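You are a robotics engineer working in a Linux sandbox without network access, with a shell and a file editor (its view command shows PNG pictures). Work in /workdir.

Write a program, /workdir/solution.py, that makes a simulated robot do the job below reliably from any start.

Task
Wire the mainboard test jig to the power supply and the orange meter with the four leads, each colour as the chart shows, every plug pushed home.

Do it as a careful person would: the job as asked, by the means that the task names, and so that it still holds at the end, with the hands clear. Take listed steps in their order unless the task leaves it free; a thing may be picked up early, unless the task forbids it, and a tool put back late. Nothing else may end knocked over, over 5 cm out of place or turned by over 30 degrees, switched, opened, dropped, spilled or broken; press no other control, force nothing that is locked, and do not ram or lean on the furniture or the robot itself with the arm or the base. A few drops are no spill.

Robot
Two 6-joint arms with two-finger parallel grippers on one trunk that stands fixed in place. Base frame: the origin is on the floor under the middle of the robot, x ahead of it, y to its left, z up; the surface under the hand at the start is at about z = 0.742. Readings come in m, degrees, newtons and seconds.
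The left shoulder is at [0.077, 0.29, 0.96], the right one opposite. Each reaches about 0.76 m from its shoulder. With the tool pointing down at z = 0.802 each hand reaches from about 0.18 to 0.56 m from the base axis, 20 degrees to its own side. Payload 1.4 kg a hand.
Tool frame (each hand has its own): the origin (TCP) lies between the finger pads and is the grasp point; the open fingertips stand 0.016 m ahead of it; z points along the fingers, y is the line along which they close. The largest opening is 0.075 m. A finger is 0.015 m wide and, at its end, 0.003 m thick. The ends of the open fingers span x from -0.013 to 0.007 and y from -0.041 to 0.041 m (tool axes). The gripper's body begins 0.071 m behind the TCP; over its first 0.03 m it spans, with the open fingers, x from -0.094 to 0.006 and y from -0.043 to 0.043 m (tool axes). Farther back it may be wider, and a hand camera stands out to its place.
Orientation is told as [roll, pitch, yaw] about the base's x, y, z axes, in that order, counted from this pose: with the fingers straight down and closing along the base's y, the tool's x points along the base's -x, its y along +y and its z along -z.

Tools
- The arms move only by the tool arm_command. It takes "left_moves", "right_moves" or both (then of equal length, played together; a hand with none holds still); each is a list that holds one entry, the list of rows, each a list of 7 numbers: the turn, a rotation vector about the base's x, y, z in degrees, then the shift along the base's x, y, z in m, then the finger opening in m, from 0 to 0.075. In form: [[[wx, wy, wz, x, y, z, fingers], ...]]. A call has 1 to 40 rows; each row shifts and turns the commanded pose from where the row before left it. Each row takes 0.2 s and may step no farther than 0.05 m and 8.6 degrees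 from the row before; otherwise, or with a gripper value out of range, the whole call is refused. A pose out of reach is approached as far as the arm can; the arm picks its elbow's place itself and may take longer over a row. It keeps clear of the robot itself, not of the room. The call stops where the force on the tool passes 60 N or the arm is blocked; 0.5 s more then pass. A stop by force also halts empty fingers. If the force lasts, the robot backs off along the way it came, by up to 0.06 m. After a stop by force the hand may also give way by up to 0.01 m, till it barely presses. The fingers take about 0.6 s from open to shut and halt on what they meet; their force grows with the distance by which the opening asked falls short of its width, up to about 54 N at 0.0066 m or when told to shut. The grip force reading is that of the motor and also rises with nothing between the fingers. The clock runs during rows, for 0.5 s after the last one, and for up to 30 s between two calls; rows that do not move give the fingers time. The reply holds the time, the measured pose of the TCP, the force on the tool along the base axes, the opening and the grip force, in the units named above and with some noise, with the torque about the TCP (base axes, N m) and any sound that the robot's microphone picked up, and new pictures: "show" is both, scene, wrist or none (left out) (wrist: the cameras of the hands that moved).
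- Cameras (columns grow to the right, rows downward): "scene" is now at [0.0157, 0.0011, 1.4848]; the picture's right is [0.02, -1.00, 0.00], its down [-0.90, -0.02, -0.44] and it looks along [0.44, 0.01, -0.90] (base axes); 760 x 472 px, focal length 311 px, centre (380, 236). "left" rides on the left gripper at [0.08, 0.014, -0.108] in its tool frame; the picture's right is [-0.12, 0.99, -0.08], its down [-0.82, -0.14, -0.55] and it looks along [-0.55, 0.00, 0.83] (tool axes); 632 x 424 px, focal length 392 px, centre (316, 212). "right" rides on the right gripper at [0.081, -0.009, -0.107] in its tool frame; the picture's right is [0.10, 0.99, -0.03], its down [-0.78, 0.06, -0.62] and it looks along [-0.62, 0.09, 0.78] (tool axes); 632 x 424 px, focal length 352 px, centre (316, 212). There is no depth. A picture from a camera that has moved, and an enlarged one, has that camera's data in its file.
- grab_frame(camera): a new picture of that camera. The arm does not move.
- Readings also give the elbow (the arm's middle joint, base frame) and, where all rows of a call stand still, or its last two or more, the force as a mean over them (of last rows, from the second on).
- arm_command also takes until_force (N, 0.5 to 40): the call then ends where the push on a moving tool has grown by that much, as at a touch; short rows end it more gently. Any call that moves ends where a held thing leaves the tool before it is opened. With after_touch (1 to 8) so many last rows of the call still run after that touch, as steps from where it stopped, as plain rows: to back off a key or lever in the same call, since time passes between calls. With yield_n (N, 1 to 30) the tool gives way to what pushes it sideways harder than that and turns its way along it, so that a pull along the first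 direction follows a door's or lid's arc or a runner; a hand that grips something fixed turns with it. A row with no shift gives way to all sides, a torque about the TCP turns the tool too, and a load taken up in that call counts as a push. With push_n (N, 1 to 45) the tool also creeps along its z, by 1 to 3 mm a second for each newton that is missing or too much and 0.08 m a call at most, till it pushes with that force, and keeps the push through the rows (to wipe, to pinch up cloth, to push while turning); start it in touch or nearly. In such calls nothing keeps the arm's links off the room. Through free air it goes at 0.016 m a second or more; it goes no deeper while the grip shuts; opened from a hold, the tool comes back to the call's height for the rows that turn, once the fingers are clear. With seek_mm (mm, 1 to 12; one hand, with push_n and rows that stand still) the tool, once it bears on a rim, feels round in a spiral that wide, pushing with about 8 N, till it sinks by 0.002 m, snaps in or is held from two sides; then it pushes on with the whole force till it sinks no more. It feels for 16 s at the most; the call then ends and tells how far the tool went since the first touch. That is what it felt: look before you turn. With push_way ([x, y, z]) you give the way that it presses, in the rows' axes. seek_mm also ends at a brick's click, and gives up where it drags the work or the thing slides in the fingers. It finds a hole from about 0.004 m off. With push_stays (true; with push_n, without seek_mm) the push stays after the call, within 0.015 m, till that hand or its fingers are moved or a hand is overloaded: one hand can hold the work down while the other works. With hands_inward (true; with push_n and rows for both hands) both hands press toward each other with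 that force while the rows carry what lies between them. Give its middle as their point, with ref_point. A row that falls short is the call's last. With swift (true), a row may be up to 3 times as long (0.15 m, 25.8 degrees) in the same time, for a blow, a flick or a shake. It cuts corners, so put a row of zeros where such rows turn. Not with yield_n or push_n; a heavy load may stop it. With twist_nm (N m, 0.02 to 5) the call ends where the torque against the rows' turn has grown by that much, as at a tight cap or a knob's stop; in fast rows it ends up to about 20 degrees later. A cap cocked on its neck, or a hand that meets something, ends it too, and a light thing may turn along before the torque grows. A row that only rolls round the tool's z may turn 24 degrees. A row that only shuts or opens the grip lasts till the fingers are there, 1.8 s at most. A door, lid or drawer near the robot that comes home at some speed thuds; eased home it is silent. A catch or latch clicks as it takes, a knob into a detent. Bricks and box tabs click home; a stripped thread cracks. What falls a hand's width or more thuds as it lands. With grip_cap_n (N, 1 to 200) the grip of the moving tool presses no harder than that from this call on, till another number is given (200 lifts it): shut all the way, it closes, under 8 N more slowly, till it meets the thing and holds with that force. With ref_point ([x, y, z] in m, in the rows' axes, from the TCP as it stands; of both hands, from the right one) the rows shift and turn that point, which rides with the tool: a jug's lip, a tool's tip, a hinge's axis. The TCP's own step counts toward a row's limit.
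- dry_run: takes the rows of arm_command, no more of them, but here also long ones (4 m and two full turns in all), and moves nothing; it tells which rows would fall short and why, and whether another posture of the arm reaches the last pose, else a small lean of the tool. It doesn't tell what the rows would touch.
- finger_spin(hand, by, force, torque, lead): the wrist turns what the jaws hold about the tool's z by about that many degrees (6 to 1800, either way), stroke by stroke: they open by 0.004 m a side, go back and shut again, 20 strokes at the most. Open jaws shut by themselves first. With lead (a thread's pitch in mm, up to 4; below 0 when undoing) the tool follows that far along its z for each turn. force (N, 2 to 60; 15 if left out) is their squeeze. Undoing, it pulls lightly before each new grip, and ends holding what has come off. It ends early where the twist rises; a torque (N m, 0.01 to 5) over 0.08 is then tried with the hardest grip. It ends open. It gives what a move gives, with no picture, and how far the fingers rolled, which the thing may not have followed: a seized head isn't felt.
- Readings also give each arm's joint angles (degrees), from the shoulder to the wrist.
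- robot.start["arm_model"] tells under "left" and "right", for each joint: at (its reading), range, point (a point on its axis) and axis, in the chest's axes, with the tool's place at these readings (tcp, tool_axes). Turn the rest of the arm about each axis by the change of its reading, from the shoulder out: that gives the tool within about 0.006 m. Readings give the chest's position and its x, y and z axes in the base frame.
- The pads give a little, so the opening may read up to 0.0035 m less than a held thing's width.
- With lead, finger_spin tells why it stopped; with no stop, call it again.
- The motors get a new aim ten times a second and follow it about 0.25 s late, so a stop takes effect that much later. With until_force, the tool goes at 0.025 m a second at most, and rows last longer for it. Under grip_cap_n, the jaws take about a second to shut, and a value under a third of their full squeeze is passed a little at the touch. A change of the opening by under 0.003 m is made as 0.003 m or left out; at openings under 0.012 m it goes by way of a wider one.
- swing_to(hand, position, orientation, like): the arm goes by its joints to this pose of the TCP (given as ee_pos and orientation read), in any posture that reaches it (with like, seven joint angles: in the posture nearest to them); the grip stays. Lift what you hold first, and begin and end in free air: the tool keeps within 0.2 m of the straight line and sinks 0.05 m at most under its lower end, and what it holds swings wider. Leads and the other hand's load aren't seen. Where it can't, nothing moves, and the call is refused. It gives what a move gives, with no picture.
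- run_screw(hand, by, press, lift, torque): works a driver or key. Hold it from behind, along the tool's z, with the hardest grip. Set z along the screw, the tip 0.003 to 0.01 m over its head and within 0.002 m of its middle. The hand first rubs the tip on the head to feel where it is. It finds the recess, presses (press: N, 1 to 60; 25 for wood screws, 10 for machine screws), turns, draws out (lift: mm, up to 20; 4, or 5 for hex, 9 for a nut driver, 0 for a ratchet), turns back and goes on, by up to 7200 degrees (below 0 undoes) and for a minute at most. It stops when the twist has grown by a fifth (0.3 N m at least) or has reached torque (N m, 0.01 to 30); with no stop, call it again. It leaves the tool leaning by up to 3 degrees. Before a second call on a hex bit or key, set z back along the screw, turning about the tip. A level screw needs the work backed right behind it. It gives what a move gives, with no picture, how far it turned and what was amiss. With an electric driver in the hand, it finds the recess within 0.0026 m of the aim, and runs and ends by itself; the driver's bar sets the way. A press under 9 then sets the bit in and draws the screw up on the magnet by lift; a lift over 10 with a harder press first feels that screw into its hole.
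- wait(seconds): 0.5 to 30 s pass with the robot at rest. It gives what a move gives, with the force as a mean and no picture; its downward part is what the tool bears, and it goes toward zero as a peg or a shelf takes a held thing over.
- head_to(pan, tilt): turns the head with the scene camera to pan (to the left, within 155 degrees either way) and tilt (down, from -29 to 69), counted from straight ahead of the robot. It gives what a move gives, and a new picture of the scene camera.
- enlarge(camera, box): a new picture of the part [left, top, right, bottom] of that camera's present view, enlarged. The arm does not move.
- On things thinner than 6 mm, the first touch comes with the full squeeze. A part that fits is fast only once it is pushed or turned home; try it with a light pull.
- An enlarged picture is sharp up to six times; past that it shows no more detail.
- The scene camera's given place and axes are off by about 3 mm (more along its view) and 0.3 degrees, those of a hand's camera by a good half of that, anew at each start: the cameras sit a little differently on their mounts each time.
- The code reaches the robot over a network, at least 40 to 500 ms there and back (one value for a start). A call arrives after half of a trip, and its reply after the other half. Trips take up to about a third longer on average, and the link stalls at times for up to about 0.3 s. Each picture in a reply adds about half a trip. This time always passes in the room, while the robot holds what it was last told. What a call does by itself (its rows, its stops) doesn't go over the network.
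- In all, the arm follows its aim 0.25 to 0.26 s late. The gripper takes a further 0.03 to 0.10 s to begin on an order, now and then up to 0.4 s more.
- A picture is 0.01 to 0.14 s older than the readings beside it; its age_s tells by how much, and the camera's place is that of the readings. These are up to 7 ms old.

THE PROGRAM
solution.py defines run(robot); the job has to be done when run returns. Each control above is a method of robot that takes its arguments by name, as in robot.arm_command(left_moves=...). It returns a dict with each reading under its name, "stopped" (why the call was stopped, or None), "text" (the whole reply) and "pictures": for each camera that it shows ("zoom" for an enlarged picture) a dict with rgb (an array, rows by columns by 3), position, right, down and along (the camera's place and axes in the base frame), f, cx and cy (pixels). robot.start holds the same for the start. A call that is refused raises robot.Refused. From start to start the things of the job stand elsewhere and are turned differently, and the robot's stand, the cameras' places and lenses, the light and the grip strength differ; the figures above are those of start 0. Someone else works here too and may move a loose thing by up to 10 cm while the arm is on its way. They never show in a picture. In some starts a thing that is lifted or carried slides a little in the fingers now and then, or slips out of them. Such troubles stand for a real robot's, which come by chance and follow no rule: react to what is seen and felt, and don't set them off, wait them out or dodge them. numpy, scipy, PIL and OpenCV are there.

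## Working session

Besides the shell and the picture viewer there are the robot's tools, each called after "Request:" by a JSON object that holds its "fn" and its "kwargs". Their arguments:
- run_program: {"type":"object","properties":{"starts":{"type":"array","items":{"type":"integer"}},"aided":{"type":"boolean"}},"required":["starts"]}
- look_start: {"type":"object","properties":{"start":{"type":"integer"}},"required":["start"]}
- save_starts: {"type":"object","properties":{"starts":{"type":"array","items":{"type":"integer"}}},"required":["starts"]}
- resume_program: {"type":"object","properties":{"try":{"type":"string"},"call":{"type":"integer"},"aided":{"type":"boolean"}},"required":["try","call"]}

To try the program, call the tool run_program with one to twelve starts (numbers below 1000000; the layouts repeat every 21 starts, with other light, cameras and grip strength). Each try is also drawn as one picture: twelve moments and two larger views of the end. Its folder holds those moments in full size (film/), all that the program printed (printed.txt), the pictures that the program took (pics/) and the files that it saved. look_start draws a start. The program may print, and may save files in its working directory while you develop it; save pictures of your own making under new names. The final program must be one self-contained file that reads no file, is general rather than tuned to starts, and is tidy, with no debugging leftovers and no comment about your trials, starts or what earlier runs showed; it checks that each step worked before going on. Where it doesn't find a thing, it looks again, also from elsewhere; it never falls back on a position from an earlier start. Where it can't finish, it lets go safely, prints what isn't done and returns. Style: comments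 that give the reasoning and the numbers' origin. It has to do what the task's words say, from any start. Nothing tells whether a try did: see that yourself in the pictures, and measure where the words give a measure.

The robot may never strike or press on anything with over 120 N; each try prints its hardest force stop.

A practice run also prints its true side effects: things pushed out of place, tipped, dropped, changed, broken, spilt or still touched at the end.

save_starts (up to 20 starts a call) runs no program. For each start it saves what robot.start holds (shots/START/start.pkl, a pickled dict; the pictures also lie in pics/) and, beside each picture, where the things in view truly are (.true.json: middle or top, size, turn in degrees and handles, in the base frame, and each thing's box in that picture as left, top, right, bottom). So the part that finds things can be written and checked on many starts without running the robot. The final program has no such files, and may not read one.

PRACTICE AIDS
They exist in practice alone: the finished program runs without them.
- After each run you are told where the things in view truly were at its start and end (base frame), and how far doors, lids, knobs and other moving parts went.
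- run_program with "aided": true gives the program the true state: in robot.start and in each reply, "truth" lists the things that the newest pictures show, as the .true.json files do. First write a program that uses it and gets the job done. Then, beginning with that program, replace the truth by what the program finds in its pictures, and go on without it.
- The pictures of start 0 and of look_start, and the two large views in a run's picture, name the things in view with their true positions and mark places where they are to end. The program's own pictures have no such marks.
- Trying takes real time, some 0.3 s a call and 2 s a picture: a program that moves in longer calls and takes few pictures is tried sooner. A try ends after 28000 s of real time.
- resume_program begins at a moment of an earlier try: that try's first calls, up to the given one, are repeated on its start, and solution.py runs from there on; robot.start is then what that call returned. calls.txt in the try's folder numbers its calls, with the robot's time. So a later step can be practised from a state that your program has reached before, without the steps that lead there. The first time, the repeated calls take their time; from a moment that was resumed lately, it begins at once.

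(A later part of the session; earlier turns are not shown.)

```bash
cd /workdir && cat src/d_see.py src/e_bench.py
```

```text
# ---------------------------------------------------------------- finding things in pictures

# Colours of the leads, as multiples of the grey mat's red, green and blue.
LEAD_COLOURS = {'red': (1.3, 0.38, 0.35), 'black': (0.31, 0.3, 0.3),
                'blue': (0.38, 0.68, 1.35), 'yellow': (1.5, 1.25, 0.24)}

Ring = namedtuple('Ring', 'point score colour')


def disc(diameter):
    return cv2.getStructuringElement(cv2.MORPH_ELLIPSE, (int(diameter) | 1,) * 2)


def opened(mask, diameter):
    return cv2.morphologyEx(np.uint8(mask), cv2.MORPH_OPEN, disc(diameter)) > 0


def grown(mask, diameter):
    return cv2.dilate(np.uint8(mask), disc(diameter)) > 0


def largest_part(mask):
    labels, count = ndimage.label(mask)
    return labels == 1 + np.argmax(np.bincount(labels.ravel())[1:]) if count else mask


def pixels_of(mask):
    return np.argwhere(mask)[:, ::-1]


def peaks(score, least, spacing):
    """Local maxima of a score image as (column, row), the highest first."""
    score = np.float32(score)
    found = pixels_of((score > least) & (score == cv2.dilate(score, disc(2 * spacing))))
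    return found[np.argsort(-score[found[:, 1], found[:, 0]])]


def colour_name(rgb):
    """The nearest printed colour; black, grey and white are all 'plain'."""
    if np.ptp(rgb) < 0.2 * max(rgb) + 28:       # a colour cast makes up to 25 of it, a true colour over 60
        return 'plain'
    hue = cv2.cvtColor(np.float32([[rgb]]), cv2.COLOR_RGB2HSV)[0, 0, 0]
    hues = {'red': 0, 'yellow': 48, 'green': 135, 'blue': 220}
    return min(hues, key=lambda name: abs(wrapped((hue - hues[name]) * DEG)))


def find_rings(views, patch, radius):
    """Sockets and printed rings: places where the colour depends mostly on the distance from the middle."""
    image = np.float32(rectify(views, patch))
    reach = round(1.2 * radius / patch.pitch)
    distance = np.hypot(*np.mgrid[-reach - 1:reach + 2, -reach - 1:reach + 2])
    circles = np.maximum(1 - np.abs(distance - np.arange(reach + 1)[:, None, None]), 0)
    circles /= circles.sum()

    def power(kernel):
        return (cv2.filter2D(image, -1, kernel) ** 2).sum(-1) / kernel.sum()

    flat = power(circles.sum(0))
    variance = cv2.filter2D((image ** 2).sum(-1), -1, circles.sum(0)) - flat
    score = (sum(power(circle) for circle in circles) - flat) / (variance + 60)     # 60: the cameras' grain
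    rings = []
    for pixel in peaks(score, 0.35, reach)[:80]:
        before, after = sample(score, pixel - np.eye(2)), sample(score, pixel + np.eye(2))
        top = score[pixel[1], pixel[0]]
        middle = pixel + (after - before) / (2 * (2 * top - before - after) + 1e-9)     # the parabola's vertex
        band = middle + 0.76 * radius / patch.pitch * heading(np.arange(16) * np.pi / 8)[:, :2]
        rgb = [np.median(sample(image[..., channel], band)) for channel in range(3)]
        rings.append(Ring(patch.world(middle), top, colour_name(rgb)))
    return rings


def find_row(rings, offsets, colours, rightward):
    """The rings, from left to right, that stand in a row with about these offsets and have these colours."""
    points, rows = np.array([ring.point for ring in rings]), []
    for first, last in itertools.permutations(points, 2):
        if (last - first) @ rightward > 0 and abs(norm(last - first) / np.ptp(offsets) - 1) < 0.12:
            expected = first + np.outer((offsets - offsets[0]) / np.ptp(offsets), last - first)
            misses = norm(expected[:, None] - points)
            row = [rings[i] for i in misses.argmin(1)]
            if misses.min(1).max() < 3 * MM and sorted(ring.colour for ring in row) == sorted(colours):
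                rows.append(row)
    return max(rows, key=lambda row: sum(ring.score for ring in row), default=None)


def misfit(image, colour, darkest, brightest):
    """Each pixel's distance from a colour that may be lit more or less brightly."""
    colour = np.float32(colour)
    shade = np.clip((image * colour).sum(-1) / ((colour ** 2).sum(-1) + 1e-6), darkest, brightest)
    return norm(image - shade[..., None] * colour)


def lead_maps(image, mat):
    """For each lead colour, how surely (0 to 1) each pixel has it rather than another's or the background's."""
    small = cv2.medianBlur(cv2.resize(image, None, fx=0.25, fy=0.25, interpolation=cv2.INTER_AREA), 15)
    background = np.float32(cv2.resize(small, image.shape[1::-1]) / mat)
    image = np.float32(cv2.GaussianBlur(image, (0, 0), 0.6) / mat)
    misfits = {name: misfit(image, colour, 0.5, 1.3) for name, colour in LEAD_COLOURS.items()}
    misfits['background'] = np.minimum(misfit(image, background, 0.7, 1.1), misfit(image, (1, 1, 1), 0.75, 2))
    maps = {}
    for name in LEAD_COLOURS:
        others = np.min([value for other, value in misfits.items() if other != name], axis=0)
        maps[name] = np.clip(0.5 + (others - misfits[name] - 0.04) / (others + misfits[name] + 0.04), 0, 1)
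    return maps


def beyond_polygon(places, corners):
    """About how far each place lies outside a convex polygon; negative inside."""
    normals = unit((np.roll(corners, 1, axis=0) - corners)[:, ::-1] * [1, -1])
    normals *= np.where((normals * (corners - corners.mean(0))).sum(1) < 0, -1, 1)[:, None]
    return (places @ normals.T - (corners * normals).sum(1)).max(1)


def outline_weights(places, outside, blur):
    """Weights that take the mean just inside an outline less the mean just outside it."""
    weights = -outside * np.exp(-0.5 * (outside / blur) ** 2)
    weights /= np.where(weights > 0, weights[weights > 0].sum(), -weights[weights < 0].sum())
    return places[np.abs(outside) < 3 * blur], weights[np.abs(outside) < 3 * blur]


def fit_shape(image, patch, shape, points, azimuths):
    """The level pose near the given candidates at which a shape's weighted samples of the image sum highest.

    `shape` gives sample places and weights for an azimuth. Returns the score, the place and the azimuth."""
    def score(point, azimuth):
        places, weights = shape(azimuth)
        return sample(image, patch.pixel(point[..., None, :] + places @ turn(UP, azimuth)[:, :2].T)) @ weights

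    scores = np.array([score(points, azimuth) for azimuth in azimuths])
    a, p = np.unravel_index(scores.argmax(), scores.shape)

    def pose(x):
        return points[p] + [x[0] * MM, x[1] * MM, 0], azimuths[a] + x[2] * 2 * DEG

    best = minimize(lambda x: -score(*pose(x)), np.zeros(3), method='Nelder-Mead',
                    options={'initial_simplex': np.eye(4, 3), 'xatol': 0.05})
    return -best.fun, *pose(best.x)


def trace(toll, start, end=None):
    """The pixels of the cheapest way through an image of tolls, on which a cable costs 1 and all else more.

    Without an end, the way leads to where it has gained the most by following the cable."""
    index = np.arange(toll.size).reshape(toll.shape)
    steps = [(index[:, :-1], index[:, 1:], 1), (index[:-1], index[1:], 1),
             (index[:-1, :-1], index[1:, 1:], 2 ** 0.5), (index[:-1, 1:], index[1:, :-1], 2 ** 0.5)]
    here, there, length = np.hstack([np.reshape(np.broadcast_arrays(*step), (3, -1)) for step in steps])
    here, there = here.astype(int), there.astype(int)
    graph = sparse.csr_matrix((length * (toll.flat[here] + toll.flat[there]) / 2, (here, there)), (toll.size,) * 2)

    def node(pixel):
        return np.ravel_multi_index(np.int32(pixel[::-1] + 0.5), toll.shape, mode='clip')

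    costs, previous = dijkstra(graph, directed=False, indices=node(start), return_predecessors=True)
    if end is None:
        gains = 4 * norm(pixels_of(toll > 0) - start) - costs
        way = [np.where(toll.ravel() < 2, gains, -np.inf).argmax()]
    else:
        way = [node(end)]
    while previous[way[-1]] >= 0:
        way.append(previous[way[-1]])
    return np.transpose(np.unravel_index(way[::-1], toll.shape))[:, ::-1]


# ---------------------------------------------------------------- the bench

# Sizes of the equipment, measured in rectified pictures. They all vary together by a few percent,
# so each is multiplied by the scale that the length of the jig's row of sockets gives.
JIG_SOCKETS, JIG_HEIGHT = np.array([-103, -44, 44, 103]) * MM, 28 * MM
METER_SOCKETS, METER_HEIGHT = np.array([-26, 0, 26]) * MM, 32 * MM
SUPPLY_SOCKETS, SUPPLY_SOCKET_HEIGHT = np.array([-35.1, 0, 35.1]) * MM, 33 * MM
SUPPLY_SIZE, SUPPLY_RIM = np.array([112, 145, 126]) * MM, 2 * MM       # the panel stands out of the blue case by its rim
SUPPLY_PIVOT = np.array([0, 0.16, 0])       # what the supply turns about when its front is pushed aside
RING_RADIUS = 8.5 * MM
PLUG_WIDTH, PLUG_LENGTH, PIN_LENGTH, SLEEVE_LENGTH = 12 * MM, 29 * MM, 16 * MM, 10 * MM
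LEAD_LENGTH = 0.465         # between the middles of its plugs; the one size that does not vary
ARCH_HEIGHT = 0.13          # how high a cable rises from a plug that stands in the jig or the meter

# The sockets from left to right, on the bench as on the chart.
SOCKET_NAMES = ['supply -', 'supply EARTH', 'supply +', 'jig 19 V', 'jig GND', 'jig REF', 'jig TEST',
                'meter A', 'meter COM', 'meter V']

BASE = Frame(np.zeros(3), np.eye(3))
BASE_PLATE = Box(BASE, [-0.1, -0.43, 0.75], [0.16, 0.43, 0.87])      # the robot's, on which both arms stand
MAT = Box(BASE, [-0.41, -0.25, -1], [0.41, -0.03, 1])       # its part in front of the devices, in the bench's frame

Socket = namedtuple('Socket', 'panel colour')       # the panel's origin is the hole, its z points out of it
# A plug that lies on the bench: the middle of its body, the heading of its pin, and how clearly it shows.
Plug = namedtuple('Plug', 'colour middle azimuth score')


class Bench:
    """What the scene camera has found.

    `frame` lies on the bench top under the middle of the jig's sockets: x runs along them to the
    right, y toward the wall."""

    def __init__(self, link):
        self.link = link
        self.height = 0.742         # good to about 0.01 m; calibrating an arm measures it
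        self.sockets, self.plugs = {}, []
        self.wired, self.snapped = {}, {}       # by socket: its plug's colour, and whether that was heard to go home

    def photograph(self, points, focal=1150, pan=0):
        """Views that show the points; a focal length of 1150 px resolves 0.75 mm on the bench."""
        whole = View(self.link.call('head_to', pan=pan, tilt=58)['pictures']['scene'])
        return self.link.enlarge('scene', whole, points, focal)

    def find_fixtures(self, views):
        """Locate the jig and the meter in its cradle, both of which are screwed down, and the chart behind the jig."""
        ahead = Frame.level([0, 0, self.height + JIG_HEIGHT], -90 * DEG)
        rings = find_rings(views, Patch(ahead, (-0.6, 0.6), (0.2, 0.8), 0.8 * MM), RING_RADIUS)
        jig = find_row(rings, JIG_SOCKETS, ['red', 'plain', 'blue', 'yellow'], ahead.axes[:, 0])
        meter = find_row(rings, METER_SOCKETS, ['plain', 'plain', 'red'], ahead.axes[:, 0])
        if not (jig and meter):
            raise Failed('the sockets of the jig and the meter were not found')
        self.eye = views[0].frame.origin
        row = jig[-1].point - jig[0].point
        self.scale = norm(row) / np.ptp(JIG_SOCKETS)
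        for name, ring in zip(SOCKET_NAMES[3:], jig + meter):
            top = self.height + self.scale * (JIG_HEIGHT if 'jig' in name else METER_HEIGHT)
            point = pierce(self.eye, ring.point - self.eye, Frame.level(top * UP, 0))
            self.sockets[name] = Socket(Frame.level(point, azimuth_of(row)), ring.colour)
        middle = np.mean([self.sockets[name].panel.origin for name in SOCKET_NAMES[3:7]], axis=0)
        self.frame = Frame.level(np.r_[middle[:2], self.height], azimuth_of(row))
        # The chart, 0.42 m wide, leans against the wall by about 7 degrees.
        leaning = Frame(self.frame.world([0, 0.126, 0]), self.frame.axes @ turn([1, 0, 0], 82.5 * DEG))
        self.chart = Patch(leaning, (-0.21, 0.21), (0.05, 0.34), 0.7 * MM)

    def plane(self, height):
        return Frame(self.frame.world(height * UP), self.frame.axes)

    def read_chart(self, views):
        """The lead colour for each socket that gets one: the colour of the line below its ring on the chart."""
        rings = find_rings(views, self.chart, 9.5 * MM)
        level = np.median([ring.point[2] for ring in rings[:len(SOCKET_NAMES)]] or [0])
        rings = [ring for ring in rings if abs(ring.point[2] - level) < 5 * MM and ring.score > 0.6]
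        rings.sort(key=lambda ring: self.frame.local(ring.point)[0])
        unlike = sum(ring.colour != self.sockets[name].colour for ring, name in zip(rings[3:], SOCKET_NAMES[3:]))
        if len(rings) != len(SOCKET_NAMES) or unlike > 1:
            raise Failed("the chart's rings do not match the sockets")
        self.supply_colours = [ring.colour for ring in rings[:3]]
        image = cv2.medianBlur(rectify(views, self.chart), 3)
        image = image * (180 / np.median(image, axis=(0, 1)))       # the paper becomes a neutral light grey
        wiring = {}
        for name, ring in zip(SOCKET_NAMES, rings):
            column, row = np.round(self.chart.pixel(ring.point) + [0, 35 * MM / self.chart.pitch]).astype(int)
            colour = 'black' if image[row, column].max() < 80 else colour_name(image[row, column])
            if colour in LEAD_COLOURS:
                wiring[name] = colour
        if sorted(wiring.values()) != sorted(2 * list(LEAD_COLOURS)):
            raise Failed('the chart does not show two ends for each lead')
        return wiring

    def find_supply(self, views):
        """Fit the outline of the supply's blue case. `supply` lies under the middle of its front panel, y into the case."""
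        width, depth, height = self.scale * SUPPLY_SIZE
        patch = Patch(self.plane(height / 2), (-0.6, 0.05), (-0.28, 0.26), MM)
        image = np.float32(cv2.GaussianBlur(rectify(views, patch), (0, 0), 1) / self.mat)
        # Hue is used because shade changes it little: 0 for the mat, 0.2 for the case, 0.55 for lead and mainboard.
        blueness = (image[..., 2] - image[..., 0]) / (image[..., 2] + image[..., 0] + 0.05)
        blueness[(blueness > 0.36) | (image[..., 0] > 0.8)] = 0
        case = largest_part(opened(blueness > 0.09, 21))
        if not case.any():
            raise Failed('the supply was not found')
        likeness = np.clip(2 * blueness / np.median(blueness[case]) - 0.5, 0, 1)
        corners = Box(BASE, [-width / 2, SUPPLY_RIM - depth / 2, -height / 2],
                      [width / 2, depth / 2 - SUPPLY_RIM, height / 2]).corners()
        top, walls = [1, 3, 7, 5], [[0, 1, 3, 2], [4, 5, 7, 6], [2, 3, 7, 6]]      # left, right and back

        def shape(azimuth):
            eye = Frame.level(middle, azimuth).local(self.eye)
            outline = pierce(eye, corners - eye, BASE)[:, :2]
            places = np.transpose(grid(*[np.arange(-0.16, 0.16, 0.7 * blur)] * 2))
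            outside = beyond_polygon(places, outline[top])
            for wall in walls:
                centre, beyond = corners[wall].mean(0), beyond_polygon(places, outline[wall])
                facing = unit(centre) @ unit(eye - centre)
                # Walls help the rough search only, and not at a grazing angle, where they mirror the room.
                if facing > 0.3 and blur > 5 * MM:
                    outside = np.minimum(outside, beyond)
                elif facing > 0:
                    outside[beyond < 0] = 1
            return outline_weights(places, outside, blur)

        middle = patch.world(pixels_of(case).mean(0))
        azimuths = azimuth_of(self.frame.axes[:, 0]) + np.arange(-100, 101, 5) * DEG
        for blur in (10 * MM, 5 * MM, 3 * MM):
            near = middle + np.transpose(grid(*[np.arange(-6, 7) * blur] * 2, [0]))
            score, middle, *azimuths = fit_shape(likeness, patch, shape, near, azimuths)
        if score < 0.5:
            raise Failed("the supply's outline was not found")
        self.place_supply(Frame.level(middle, azimuths[0]) @ Frame.level([0, -depth / 2, -height / 2], 0))

    def place_supply(self, frame):
        self.supply = frame
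        for name, offset, colour in zip(SOCKET_NAMES, SUPPLY_SOCKETS, self.supply_colours):
            hole = self.supply.world(self.scale * np.array([offset, 0, SUPPLY_SOCKET_HEIGHT]))
            self.sockets[name] = Socket(Frame(hole, self.supply.axes @ turn([1, 0, 0], 90 * DEG)), colour)

    def devices(self):
        """Boxes round the three devices, their knobs and the plugs that are in."""
        meter = Frame(np.r_[self.sockets['meter COM'].panel.origin[:2], self.height], self.frame.axes)
        width, depth, height = SUPPLY_SIZE / MM
        boxes = [(self.frame, [-150, -31, 0], [150, 100, JIG_HEIGHT / MM]),
                 (self.frame, [-110, 30, 0], [115, 104, 42]),                   # the mainboard
                 (self.frame, [-166, 30, 0], [166, 60, 6]),                     # the mounting tabs
                 (meter, [-47, -25, 0], [47, 130, METER_HEIGHT / MM]),
                 (meter, [-22, 28, 0], [22, 74, 48]),                           # the range dial
                 (meter, [-68, 40, 0], [68, 70, 6]),
                 (self.supply, [-width / 2, 0, 0], [width / 2, depth, height]),
                 (self.supply, [-34, -10, 66], [-18, 0, 81]),                   # the knobs
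                 (self.supply, [18, -10, 66], [34, 0, 81])]
        boxes += [(self.sockets[name].panel, [-7, -7, 0], [7, 7, 40]) for name in self.wired]
        return [Box(frame, np.multiply(low, self.scale * MM), np.multiply(high, self.scale * MM))
                for frame, low, high in boxes]

    def open_ground(self, patch, eye):
        """Mask of where the bench top is not hidden from `eye` by a device or the robot's base plate."""
        mask = np.uint8(np.abs(self.frame.local(patch.points())[..., 1] + 0.07) < 0.2)
        for box in self.devices() + [BASE_PLATE]:
            corners = box.corners()
            corners[:, 2] = np.minimum(corners[:, 2], eye[2] - 0.03)
            outline = patch.pixel(pierce(eye, corners - eye, patch.frame))
            cv2.fillConvexPoly(mask, cv2.convexHull(np.int32(np.round(outline))), 0)
        return mask

    def find_plugs(self, colour, likeness, patch, eye):
        """The plugs that show in one colour's map, the clearest first."""
        half_length, half_width, sleeve = self.scale * np.array([PLUG_LENGTH / 2, PLUG_WIDTH / 2, SLEEVE_LENGTH])
        places = np.transpose(grid(np.linspace(-1, 1, 41) * (half_length + sleeve), np.linspace(-13, 13, 23) * MM))
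        thickness = cv2.GaussianBlur(likeness, (0, 0), 5 * MM / patch.pitch)
        plugs = []
        for pixel in peaks(thickness, 0.45, 15 * MM / patch.pitch)[:12]:
            near = patch.world(pixel)

            def shape(azimuth):
                # Seen at a slant, the body's sides widen its outline.
                slant = np.abs(Frame.level(eye, azimuth).local(near)[:2]) / (eye[2] - near[2])
                body = (np.abs(places) - [half_length, half_width] - 0.6 * half_width * slant).max(1)
                tail = np.maximum(places[:, 0], np.abs(places[:, 1]) - half_width / 2)
                return outline_weights(places, np.minimum(body, tail), 2.5 * MM)

            around = near + np.transpose(grid(*[np.arange(-6, 7, 3) * MM] * 2, [0]))
            fits = [fit_shape(likeness, patch, shape, around, np.arange(0, 360, 10) * DEG)]
            fits.append(fit_shape(likeness, patch, shape, around, [fits[0][2] + np.pi]))
            score, middle, azimuth = max(fits, key=lambda fit: fit[0])
            plugs.append(Plug(colour, middle, azimuth, score))
        return [plug for plug in sorted(plugs, key=lambda plug: -plug.score) if plug.score > 0.6 and
                not any(other.score > plug.score and norm(other.middle - plug.middle) < 10 * MM for other in plugs)]

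    def ground(self):
        """The part of the bench where leads may lie, at the height of a lying plug's axis."""
        return Patch(self.plane(self.scale * PLUG_WIDTH / 2), (-0.54, 0.52), (-0.28, 0.14), 0.8 * MM)

    def survey(self, views):
        """Locate everything that is loose."""
        patch = self.ground()
        self.mat = np.median(rectify(views, Patch(self.frame, (-0.3, 0.3), (-0.2, -0.06), 3 * MM)), axis=(0, 1))
        self.find_supply(views)
        self.visible = self.open_ground(patch, self.eye)
        self.maps, self.cables, self.plugs, self.unseen = {}, {}, [], []
        for colour, likeness in lead_maps(rectify(views, patch), self.mat).items():
            self.maps[colour] = self.visible * likeness
            self.cables[colour] = patch.world(pixels_of(opened(likeness > 0.5, 3)))
            plugs = self.find_plugs(colour, self.maps[colour], patch, self.eye)
            for name in [name for name in self.wired if self.wired[name] == colour]:
                core = self.sockets[name].panel.world(np.transpose(grid([-3, 0, 3], [-3, 0, 3], range(10, 29, 2))) * MM)
                shown = np.mean(sample(likeness, patch.pixel(pierce(self.eye, core - self.eye, patch.frame))) > 0.5)
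                # Cables may hide over half of a plug, but one that did not snap has to show clearly that it stands.
                if shown < (0.3 if self.snapped[name] else 0.85):
                    self.unseen.append(name)
                    if not self.snapped[name] or len(plugs) + len(self.anchors(colour)) > 2:
                        del self.wired[name]
            self.plugs += plugs[:2 - len(self.anchors(colour))]
        self.plugs += [self.hidden_plug(colour) for colour in self.maps
                       if len(self.anchors(colour)) < 2 and all(plug.colour != colour for plug in self.plugs)]

    def anchors(self, colour):
        """Where the lead's cable leaves those of its plugs that are in."""
        return [self.sockets[name].panel.world((PLUG_LENGTH + SLEEVE_LENGTH) * UP)
                for name in self.wired if self.wired[name] == colour]

    def follow(self, colour, start, end=None):
        """Points along a lead. Where its colour is missing, it rather runs under something than over bare ground."""
        patch = self.ground()
        cover = cv2.dilate(np.max([*self.maps.values(), 1.0 - self.visible], axis=0), disc(3))
        toll = 1 + 10 * (1 - cv2.GaussianBlur(self.maps[colour], (0, 0), 1)) ** 2 + 30 * (1 - cover)
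        ends = [patch.pixel(pierce(self.eye, point - self.eye, patch.frame))
                for point in (start, end) if point is not None]
        return patch.world(ndimage.gaussian_filter1d(trace(toll, *ends) * 1.0, 6, axis=0, mode='nearest'))

    def hidden_plug(self, colour):
        """A stand-in for a plug that does not show: where its cable is last seen."""
        seen = largest_part(opened(self.maps[colour] > 0.6, 3))
        if not seen.any():
            raise Failed(f'the {colour} lead was not found')
        course = self.follow(colour, self.follow(colour, self.ground().world(pixels_of(seen)[0]))[-1])
        for anchor in self.anchors(colour):
            course = course if norm(course[0] - anchor) > norm(course[-1] - anchor) else course[::-1]
        return Plug(colour, course[0], azimuth_of(course[0] - course[:30][-1]), 0)

    def course(self, plug):
        """Points along the cable, from this plug on."""
        others = [other.middle for other in self.plugs if other.colour == plug.colour and other is not plug]
        return self.follow(plug.colour, plug.middle, *others, *self.anchors(plug.colour))

    def uncovered(self, plug):
        """The points of the cable's course up to where it first runs under another lead."""
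        course = self.course(plug)
        pixels = self.ground().pixel(course)
        covered = np.any([sample(self.maps[other], pixels) > 0.7 for other in self.maps if other != plug.colour], axis=0)
        return course[:1 + np.argmax(np.r_[covered, True])]

    def cable_over(self, name, colour):
        """The place and heading of another lead's cable that a plug of this colour would pinch in the socket, or None."""
        panel, ring = self.sockets[name]
        for other in sorted(set(LEAD_COLOURS) - {colour, ring, 'black'}):       # the holes themselves are black
            points = pierce(self.eye, self.cables[other] - self.eye, panel.moved(4 * MM * panel.axes[:, 2]))
            gaps = norm(panel.local(points)[:, :2])
            if np.sum(gaps < RING_RADIUS) > 10:         # a plug's corners reach as far as the ring
                near = points[gaps < 15 * MM]
                return near.mean(0), azimuth_of(np.linalg.eigh(np.cov(near.T))[1][:, -1])
        return None

    def slack(self, colour, points):
        """By how much the lead's loose plug could go beyond the points; the bends at its two ends take 0.055 m."""
        return np.min([LEAD_LENGTH - 0.055 - norm(points - anchor) for anchor in self.anchors(colour)] +
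                      [np.ones(len(points))], axis=0)

    def crowding(self, colour, middles, azimuths, width):
        """The area (mm2) of cables and plugs where the fingers would land round things of that colour and width."""
        along, across = grid(np.arange(-22, 17, 2) * MM, np.arange(-18, 19, 2) * MM)
        offsets = np.c_[along, across, 0 * along] @ np.swapaxes(turn(UP, azimuths), -1, -2)
        pixels = self.ground().pixel(middles[..., None, :] + offsets)
        beside = np.abs(across) > width / 2 + 4 * MM
        return 4 * np.any([(sample(likeness, pixels) > 0.6) & (beside | (other != colour))
                           for other, likeness in self.maps.items()], axis=0).sum(-1)

    def free_ground(self, colour, points):
        """How far the points lie from the other leads and from where the mat ends or is hidden."""
        patch = self.ground()
        free = self.visible & (MAT.distance(self.frame.local(patch.points())) < 0)
        for other, likeness in self.maps.items():
            free &= (likeness < 0.6) | (other == colour)
        return sample(ndimage.distance_transform_edt(free), patch.pixel(points)) * patch.pitch
```

```bash
cd /workdir && cat src/f_plan.py src/g_calib.py src/h_hold.py; cat ed.py
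```

```text
# ---------------------------------------------------------------- keeping clear

FINGERTIPS = 16 * MM * UP       # in the tool's frame
SELF_GAP = 18 * MM              # the robot stops an arm this far short of its own parts


def hand_shape(opening):
    """Spheres (tool frame) that cover the gripper, measured from its outline in pictures.

    Their radii include a margin that grows away from the fingertips, as the effect of a wrong lean does."""
    depths = np.array([16, 10, 3, -4, -12, -20, -28, -36, -43, -50]) * MM
    heels = np.interp(-depths, np.array([-16, 33.5, 43.5, 49]) * MM, np.array([-5.5, -54.5, -74.5, -94]) * MM)
    thicknesses = np.interp(-depths, np.array([-16, 3, 20, 35, 50]) * MM, np.array([3, 7, 13, 20, 28]) * MM)
    spheres = [(x, side * (opening / 2 + thickness), z, 0)
               for z, heel, thickness in zip(depths, heels, thicknesses)
               for x in np.linspace(heel, 6 * MM, 2 + int(-heel / 0.016)) for side in (-1, 1)]
    spheres += zip(*grid(np.linspace(-0.094, 0.006, 4), np.linspace(-0.045, 0.045, 4), [-0.055, -0.085], [0]))
    spheres += [(-0.044, 0, z, 0.028) for z in (-0.11, -0.14)]                          # motors
    spheres += [(0.02, 0, -0.122, 0.002), (0.055, 0, -0.122, 0.002), (0.087, 0, -0.12, 0.008)]    # camera and stalk
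    spheres = np.array(spheres)
    return spheres[:, :3], spheres[:, 3] + 0.06 * norm(spheres[:, :3] - FINGERTIPS)


class Pilot:
    """Finds and takes ways for one arm that touch nothing."""

    def __init__(self, arm, bench):
        self.arm, self.bench = arm, bench
        self.random = np.random.default_rng(0)
        self.mate = None            # the other arm's pilot
        self.colour = None          # of the lead that is being worked on
        self.hold = None            # the tool's frame within the plug's, while the fingers are shut on that lead

    def parked(self):
        return np.abs(self.arm.q - Arm.PARK).max() < 10 * DEG

    def obstacles(self):
        frame, foot = self.bench.frame, self.arm.foot
        plugs = [Box(Frame.level(plug.middle, plug.azimuth), [-0.02, -0.006, -0.006], [0.015, 0.006, 0.006])
                 for plug in self.bench.plugs if plug.score and plug.colour != self.colour]
        return self.bench.devices() + plugs + [
            Box(frame, [-2, -2, -1], [2, 2, 0]),                    # bench top
            Box(frame, [-2, 0.165, 0], [2, 2, 2]),                  # back wall
            Box(frame, [-2, -2, 0], [-0.6, 2, 2]),                  # side wall with the door and its lever
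            Box(frame, [-2, -0.02, 0.56], [2, 2, 2]),               # shelves
            Box(self.bench.chart.frame, [-0.215, 0, -0.1], [0.215, 0.35, 0.005]),
            Box(BASE, BASE_PLATE.low, BASE_PLATE.high + SELF_GAP),
            Box(BASE, [-0.2, -0.07, 0], [0.02, 0.07, 2]),           # mast and head
            Box(Frame.level(foot, 0), [-0.06, -0.06, -0.2], [0.07, 0.06, 0.05])]        # own shoulder

    def spheres(self, q, opening):
        """For each row of joint angles, the centres of spheres that cover the hand, a held pin and the forearm."""
        centres, radii = hand_shape(opening)
        if self.hold:
            centres = np.vstack([centres, self.hold.local([PLUG_LENGTH / 2 + PIN_LENGTH, 0, 0])])
            radii = np.r_[radii, 2 * MM]
        tool, tcp = self.arm.pose(q)
        joints, axes, _, _ = self.arm.chain(q)
        motor = joints[:, 4] - 0.065 * axes[:, 4]       # it stands out along the wrist's yaw axis
        limb = np.stack([*np.linspace(joints[:, 2], joints[:, 3], 6), joints[:, 4], motor], 1)
        return np.concatenate([tcp[:, None] + centres @ np.swapaxes(tool, 1, 2), limb], 1), np.r_[radii, [0.05] * 8]

    def clearance(self, q, opening):
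        """The gap between the arm and the obstacles. If a held lead's other end is in, its slack counts as a gap too."""
        centres, radii = self.spheres(q, opening)
        gaps = [(box.distance(centres) - radii).min(1) for box in self.obstacles()]
        if self.hold:
            gaps.append(self.bench.slack(self.colour, self.arm.pose(q)[1]))
        if not self.mate.parked():
            gaps.append(self.gap_to_mate(centres, radii) - SELF_GAP)
        return np.min(gaps, axis=0)

    def gap_to_mate(self, centres, radii):
        (others,), sizes = self.mate.spheres(self.mate.arm.q[None], PLUG_WIDTH)
        return np.min([(norm(centres - other) - radii).min(1) - size for other, size in zip(others, sizes)], axis=0)

    def room(self, q, opening):
        """Like `clearance`, but -1 for poses within 3 degrees of a joint's limit."""
        room, reached = np.full(len(q), -1.0), self.arm.slack(q) > 3 * DEG
        if reached.any():
            room[reached] = self.clearance(q[reached], opening)
        return room

    def altitude(self, q):
        """The height of the arm's lowest point over the bench."""
        centres, radii = self.spheres(q, self.arm.opening)
        return (centres[..., 2] - radii).min(1) - self.bench.height

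    def postures(self, points, low, high):
        """Tool axes for an arm that is turned toward each point, drawn from a range of the hand's pitch (180 is
        straight down) and the wrist's yaw and roll, in degrees."""
        pitch, yaw, roll = self.random.uniform(low, high, (len(points), 3)).T * DEG
        return self.arm.chain(np.c_[azimuth_of(points - self.arm.foot), pitch, 0 * yaw, 0 * yaw, yaw, roll]).tool

    def leg(self, start, end):
        """Joint angles on which the TCP goes straight while the tool turns as the joints would turn it."""
        _, _, tool, tcp = self.arm.chain(np.linspace(start, end, 3 + int(np.abs(end - start).max() / (4 * DEG))))
        return self.arm.angles(tool, np.linspace(tcp[0], tcp[-1], len(tcp)))[1:]

    def go(self, goal, margin=0.02):
        """Go straight if that is free, else by way of a point that is sought ever farther from the middle."""
        arm, start = self.arm, self.arm.q
        ends = np.array([start, goal])
        margin = min(margin, self.clearance(ends, arm.opening).min() - 2 * MM)
        floor = min(ARCH_HEIGHT, *self.altitude(ends)) - 0.02
        for spread in np.linspace(0, 1, 150):
            middle = arm.chain(ends).tcp.mean(0) + spread * self.random.normal([0, 0, 0.1], [0.12, 0.12, 0.06])
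            via = arm.angles(arm.chain(ends.mean(0) + spread * self.random.normal(0, 0.4, 6)).tool, middle)
            path = np.vstack([self.leg(start, via), self.leg(via, goal)])
            if (np.abs(np.diff(path, axis=0)).max() < 12 * DEG and
                    arm.slack(path).min() > min(0, arm.slack(start) - DEG) and
                    self.altitude(path).min() > floor and self.clearance(path, arm.opening).min() > margin):
                return arm.move(path)
        raise Failed(f'no free way was found for the {arm.side} arm')

    def raised(self, q):
        """The pose straight over q that is above the arches of the leads, or as near to that as there is room."""
        tool, tcp = self.arm.pose(q)
        rises = np.linspace(0, max(ARCH_HEIGHT - self.altitude(q[None])[0], 0), 10)
        poses = self.arm.solve(tool, tcp + np.outer(rises, UP))
        room = self.room(poses, self.arm.opening)
        return poses[np.argmin(np.r_[room[1:] > np.clip(room[0] - 2 * MM, 0, 0.01), False])]

    def hop(self, goal):
        """Go up, over and down: a cable that is met from above gives way, but one met from the side is dragged along."""
        for pose in (self.raised(self.arm.q), self.raised(goal)):
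            if min(np.abs(pose - self.arm.q).max(), np.abs(pose - goal).max()) > 2 * DEG:
                self.go(pose)
        self.go(goal)


# ---------------------------------------------------------------- calibration

def calibrate_mount(arm):
    """Shift the hand camera's place so that it sees the open fingertips, dark against the wall, where they are."""
    tool = arm.frame()
    # A tip's rounded end lies 1.6 mm outside the pad's face.
    tips = tool.world([[5 * MM, side * (arm.read('grip_width') / 2 + 1.6 * MM), 16 * MM] for side in (-1, 1)])
    rays = []
    for tip in tips:
        view = arm.look(tip, 1200)[-1]
        grey = cv2.GaussianBlur(cv2.cvtColor(view.rgb, cv2.COLOR_RGB2GRAY), (0, 0), 1)
        per_mm = view.focal * MM / norm(tip - view.frame.origin)
        near = pixels_of(np.ones_like(grey))
        near = near[norm(near - view.pixel(tip)) < 8 * per_mm]
        shades = grey[near[:, 1], near[:, 0]]
        finger = near[shades <= (np.percentile(shades, 1) + np.median(shades)) / 2]
        from_end = finger @ unit(view.pixel(tip - MM * tool.axes[:, 0]) - view.pixel(tip))
        rays.append(view.ray(finger[from_end < from_end.min() + 1.2 * per_mm].mean(0)))
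    shift = least_squares(lambda x: np.cross((tips - view.frame.origin) / MM - x, rays).ravel(), np.zeros(3)).x * MM
    print('mount', shift @ tool.axes * 1e3)
    if norm(shift) < 12 * MM:       # more than that is no mounting error but something dark behind the fingers
        arm.mount = Frame(arm.mount.origin + shift @ tool.axes, arm.mount.axes)


def features(views, patch):
    """SIFT features of a flat surface seen square on: their places, angles and descriptors."""
    grey = cv2.cvtColor(rectify(views, patch), cv2.COLOR_RGB2GRAY)
    keys, descriptors = cv2.SIFT_create(contrastThreshold=0.02).detectAndCompute(grey, None)
    return patch.world(np.reshape([key.pt for key in keys], (-1, 2))), [key.angle * DEG for key in keys], descriptors


def match(view, patch, reference):
    """Pixels of `view` that show the reference features of a patch, and those features' places."""
    margin = np.array([-0.04, 0.04])        # an uncalibrated hand camera is off by up to this much
    low, high = patch.frame.local(patch.world([[0, patch.shape[0]], [patch.shape[1], 0]]))
    points, angles, descriptors = features([view], Patch(patch.frame, [low[0], high[0]] + margin,
                                                         [low[1], high[1]] + margin, patch.pitch))
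    places, known_angles, known = reference
    if min(len(points), len(places)) > 10:
        pairs = [(a.queryIdx, a.trainIdx) for a, b in cv2.BFMatcher().knnMatch(descriptors, known, 2)
                 if a.distance < 0.85 * b.distance and
                 abs(wrapped(angles[a.queryIdx] - known_angles[a.trainIdx])) < 25 * DEG]
        if len(pairs) > 10:
            seen, meant = np.transpose(pairs)
            _, agree = cv2.findHomography(patch.pixel(points[seen]), patch.pixel(places[meant]), cv2.RANSAC, 3)
            agree = agree[:, 0] > 0
            if agree.sum() > 10:
                return view.pixel(points[seen[agree]]), places[meant[agree]]
    return np.zeros((0, 2)), np.zeros((0, 3))


def viewpoints(pilot, count=14):
    """Poses, as unlike each other as can be found, from which the hand camera has the jig or the meter in view."""
    arm, bench, random = pilot.arm, pilot.bench, pilot.random
    sockets = [bench.sockets[name].panel for name in SOCKET_NAMES[3:]]
    targets = random.choice([panel.world([0, 0.06, 0]) for panel in sockets], 4000)
    tool = pilot.postures(targets, [110, -30, -100], [210, 30, 100])
    # The fingers fill the picture's lower half, so the target is put 25 degrees off the tool's axis.
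    sight = arm.mount.origin + np.outer(random.uniform(0.2, 0.28, len(targets)), turn([0, 1, 0], -25 * DEG) @ UP)
    q = arm.solve(tool, targets - apply(tool, sight))
    q = q[pilot.room(q, arm.WIDEST) > 0.035]
    chosen = [arm.PARK]
    for _ in range(count):
        chosen.append(q[norm(q[:, None] - chosen).min(1).argmax()])
    return sorted(chosen[1:], key=lambda pose: pose[5])


def calibrate(pilots, bench):
    """Fit both arms' errors and the bench's height so that all cameras agree on the flat, printed surfaces."""
    scale, meter = bench.scale, bench.sockets['meter COM'].panel
    surfaces = [Patch(bench.plane(scale * JIG_HEIGHT), (-0.135, 0.135), (-0.028, 0.014), 0.5 * MM),
                Patch(meter, (-0.035, 0.035), (-0.012, 0.118), 0.5 * MM),
                Patch(bench.plane(scale * 35 * MM), (-0.105, 0.105), (0.03, 0.1), 0.5 * MM),     # the mainboard
                bench.chart]
    views = bench.photograph(np.vstack([patch.points()[::20, ::20].reshape(-1, 3) for patch in surfaces]))
    references = [features(views, patch) for patch in surfaces]
    shots = []
    for _ in range(2):
        for index, pilot in enumerate(pilots):
            for goal in viewpoints(pilot):
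                try:
                    pilot.go(goal, margin=0.035)
                except Failed as trouble:
                    print(f'Leaving out a viewpoint: {trouble}.')
                    continue
                view = pilot.arm.look()[0]
                pixels, places = zip(*[match(view, *surface) for surface in zip(surfaces, references)])
                surface = np.repeat(range(len(surfaces)), [len(found) for found in pixels])
                shots.append((index, pilot.arm.q, view, np.vstack(pixels), np.vstack(places), surface))
            pilot.go(pilot.arm.PARK, margin=0.035)
        useful = np.bincount([shot[0] for shot in shots if len(shot[3])], minlength=2)
        if useful.min() >= 7 and fit_errors([pilot.arm for pilot in pilots], bench, shots):
            return
    raise Failed('the cameras could not be brought to agree')


def fit_errors(arms, bench, shots):
    """Fit the arms' errors to the shots and adopt them; False if they do not explain the shots.

    Each feature lies on its ray from the scene camera. Also unknown is how far along the rays the surfaces lie
    (all together; the meter, the mainboard and the chart each; the chart's two slopes), and for each shot where
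    the first joint, on which no weight bears, stands within its play."""
    angles = np.array([shot[1] for shot in shots])
    spread = np.r_[ERROR_SPREAD, ERROR_SPREAD, 0.012, 0.003, 0.003, 0.02, 0.02, 0.05, [0.002] * len(shots)]

    def unpack(x):
        errors, depths, play = np.split(x * spread, [2 * len(ERROR_SPREAD), -len(shots)])
        return ERROR_MEAN + errors.reshape(2, -1), depths, np.outer(play, np.eye(6)[0])

    def misses(x):
        errors, (stretch, *own, sideways, upward), play = unpack(x)
        poses = [arm.pose(angles + play, error) for arm, error in zip(arms, errors)]
        result = []
        for i, (index, _, view, pixels, places, surface) in enumerate(shots):
            slopes = (surface == 3) * (bench.chart.frame.local(places)[:, :2] @ [sideways, upward] - 0.2 * upward)
            places = places + (places - bench.eye) * (stretch + np.r_[0, own][surface] + slopes)[:, None]
            view.frame = Frame(poses[index][1][i], poses[index][0][i]) @ arms[index].mount
            result.append(view.pixel(places) - pixels)
        return np.vstack(result)

    # The model holds to about a pixel, so a picture counts as 10 such measurements at most.
    share = np.concatenate([np.full(len(shot[3]), 10 / (len(shot[3]) + 20)) for shot in shots])
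    x = np.zeros(len(spread))
    for tolerance in (50, 8, 3):
        weights = np.sqrt(share / (1 + (norm(misses(x)) / tolerance) ** 2))[:, None]
        x = least_squares(lambda x: np.r_[(weights * misses(x)).ravel(), x], x, method='lm', ftol=1e-4).x
    errors, (stretch, *rest), play = unpack(x)
    print('cal', np.median(norm(misses(x))), stretch, np.array(rest), np.round(x, 1))
    if np.median(norm(misses(x))) > 2:
        return False
    for arm, error in zip(arms, errors):
        arm.error = error
    bench.height += stretch * (bench.height - bench.eye[2])
    return True


# ---------------------------------------------------------------- ways of holding and inserting a plug

JAW_GAP = 26 * MM           # the opening round a 12 mm plug: more than the arm errs by, and little room is taken
HOVER = 0.06                # the height from which the hand comes straight down, and to which it lifts

# `pin` is the frame of a plug that is home: its origin is the body's middle, and x points into the socket.
Insertion = namedtuple('Insertion', 'cost pilot hold pin')


def hold_at(lean, camera_ahead, back, thickness):
    """The tool's frame within that of a thing that lies on the bench (x toward its pin, z up).

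    The fingers lean toward the pin, and their tips rest on the bench, `back` behind the thing's middle."""
    axes = turn([0, 1, 0], -lean) @ np.diag([1.0, -1, -1] if camera_ahead else [-1.0, 1, -1])
    tips = np.array([[-12.5, 0, 16], [0, 0, 16], [6, 0, 16]]) * MM @ axes.T      # heel, middle and toe of a fingertip
    return Frame([-back - tips[1, 0], 0, -tips[:, 2].min() - thickness / 2], axes)


def insertions(pilot, name, toward):
    """For each hold with which this arm can bring a plug home in the socket, the best roll about the pin.

    `toward` is the direction in which the cable will leave."""
    arm, bench, panel = pilot.arm, pilot.bench, pilot.bench.sockets[name].panel
    # Leaning farther, the gripper's heel (29 degrees) or its camera (50) would meet the bench at the pick.
    leans = [(lean, True) for lean in range(29, -8, -6)] + [(lean, False) for lean in range(50, -1, -10)]
    rolls = np.arange(-180, 180, 4) * DEG
    pins = panel.axes @ turn(UP, rolls) @ np.transpose([[0, 0, -1], [-1, 0, 0], [0, 1, 0]])
    home = panel.world(bench.scale * PLUG_LENGTH / 2 * UP)
    spare = np.array([6, 6, 14, 20, 20, 12]) * DEG      # by this much the joints are aimed farther for the push
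    options = []
    for lean, camera_ahead in leans:
        hold = hold_at(lean * DEG, camera_ahead, (4 if 'supply' in name else 1) * MM, bench.scale * PLUG_WIDTH)
        poses = [arm.solve(pins @ hold.axes, home + pins @ (hold.origin - [out, 0, 0]))
                 for out in (0, PIN_LENGTH + 12 * MM)]
        room = np.min([pilot.room(q, PLUG_WIDTH + 3 * MM) for q in poses], axis=0)
        # Wanted are room, a straight wrist, range to spare, and that the cable falls away from the hand.
        cost = (np.maximum(8 * MM - room, 0) / (6 * MM)) ** 2 + poses[0][:, 4] ** 2
        cost += (np.minimum(arm.slack(poses[0], spare), 0) / (8 * DEG)) ** 2
        if 'supply' in name:        # the camera should face the panel
            cost += 0.5 * rolls ** 2 + 1.5 * camera_ahead
        else:
            cost += 0.4 * (1 - pins @ hold.axes[:, 2] @ toward)
        best = cost.argmin()
        if room[best] > -10 * MM:
            options.append(Insertion(cost[best], pilot, hold, Frame(home, pins[best])))
    return options


def can_take(pilot, hold, middles, azimuths):
    """Which of these lying plugs the hand can come down on with that hold."""
    axes, able = turn(UP, azimuths), np.ones(len(azimuths), bool)
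    for height in (6 * MM, HOVER):
        if able.any():
            q = pilot.arm.solve(axes[able] @ hold.axes, (middles + axes @ hold.origin)[able] + height * UP)
            able[able] = pilot.room(q, JAW_GAP) > 0
    return able


def sub(f,a,b):
    f='/workdir/src/'+f+'.py'; s=open(f).read(); assert s.count(a)==1,(f,a,s.count(a)); open(f,'w').write(s.replace(a,b))
def between(f,a,b,new):
    f='/workdir/src/'+f+'.py'; s=open(f).read(); i=s.index(a); j=s.index(b,i) if b else len(s); open(f,'w').write(s[:i]+new+s[j:])
```

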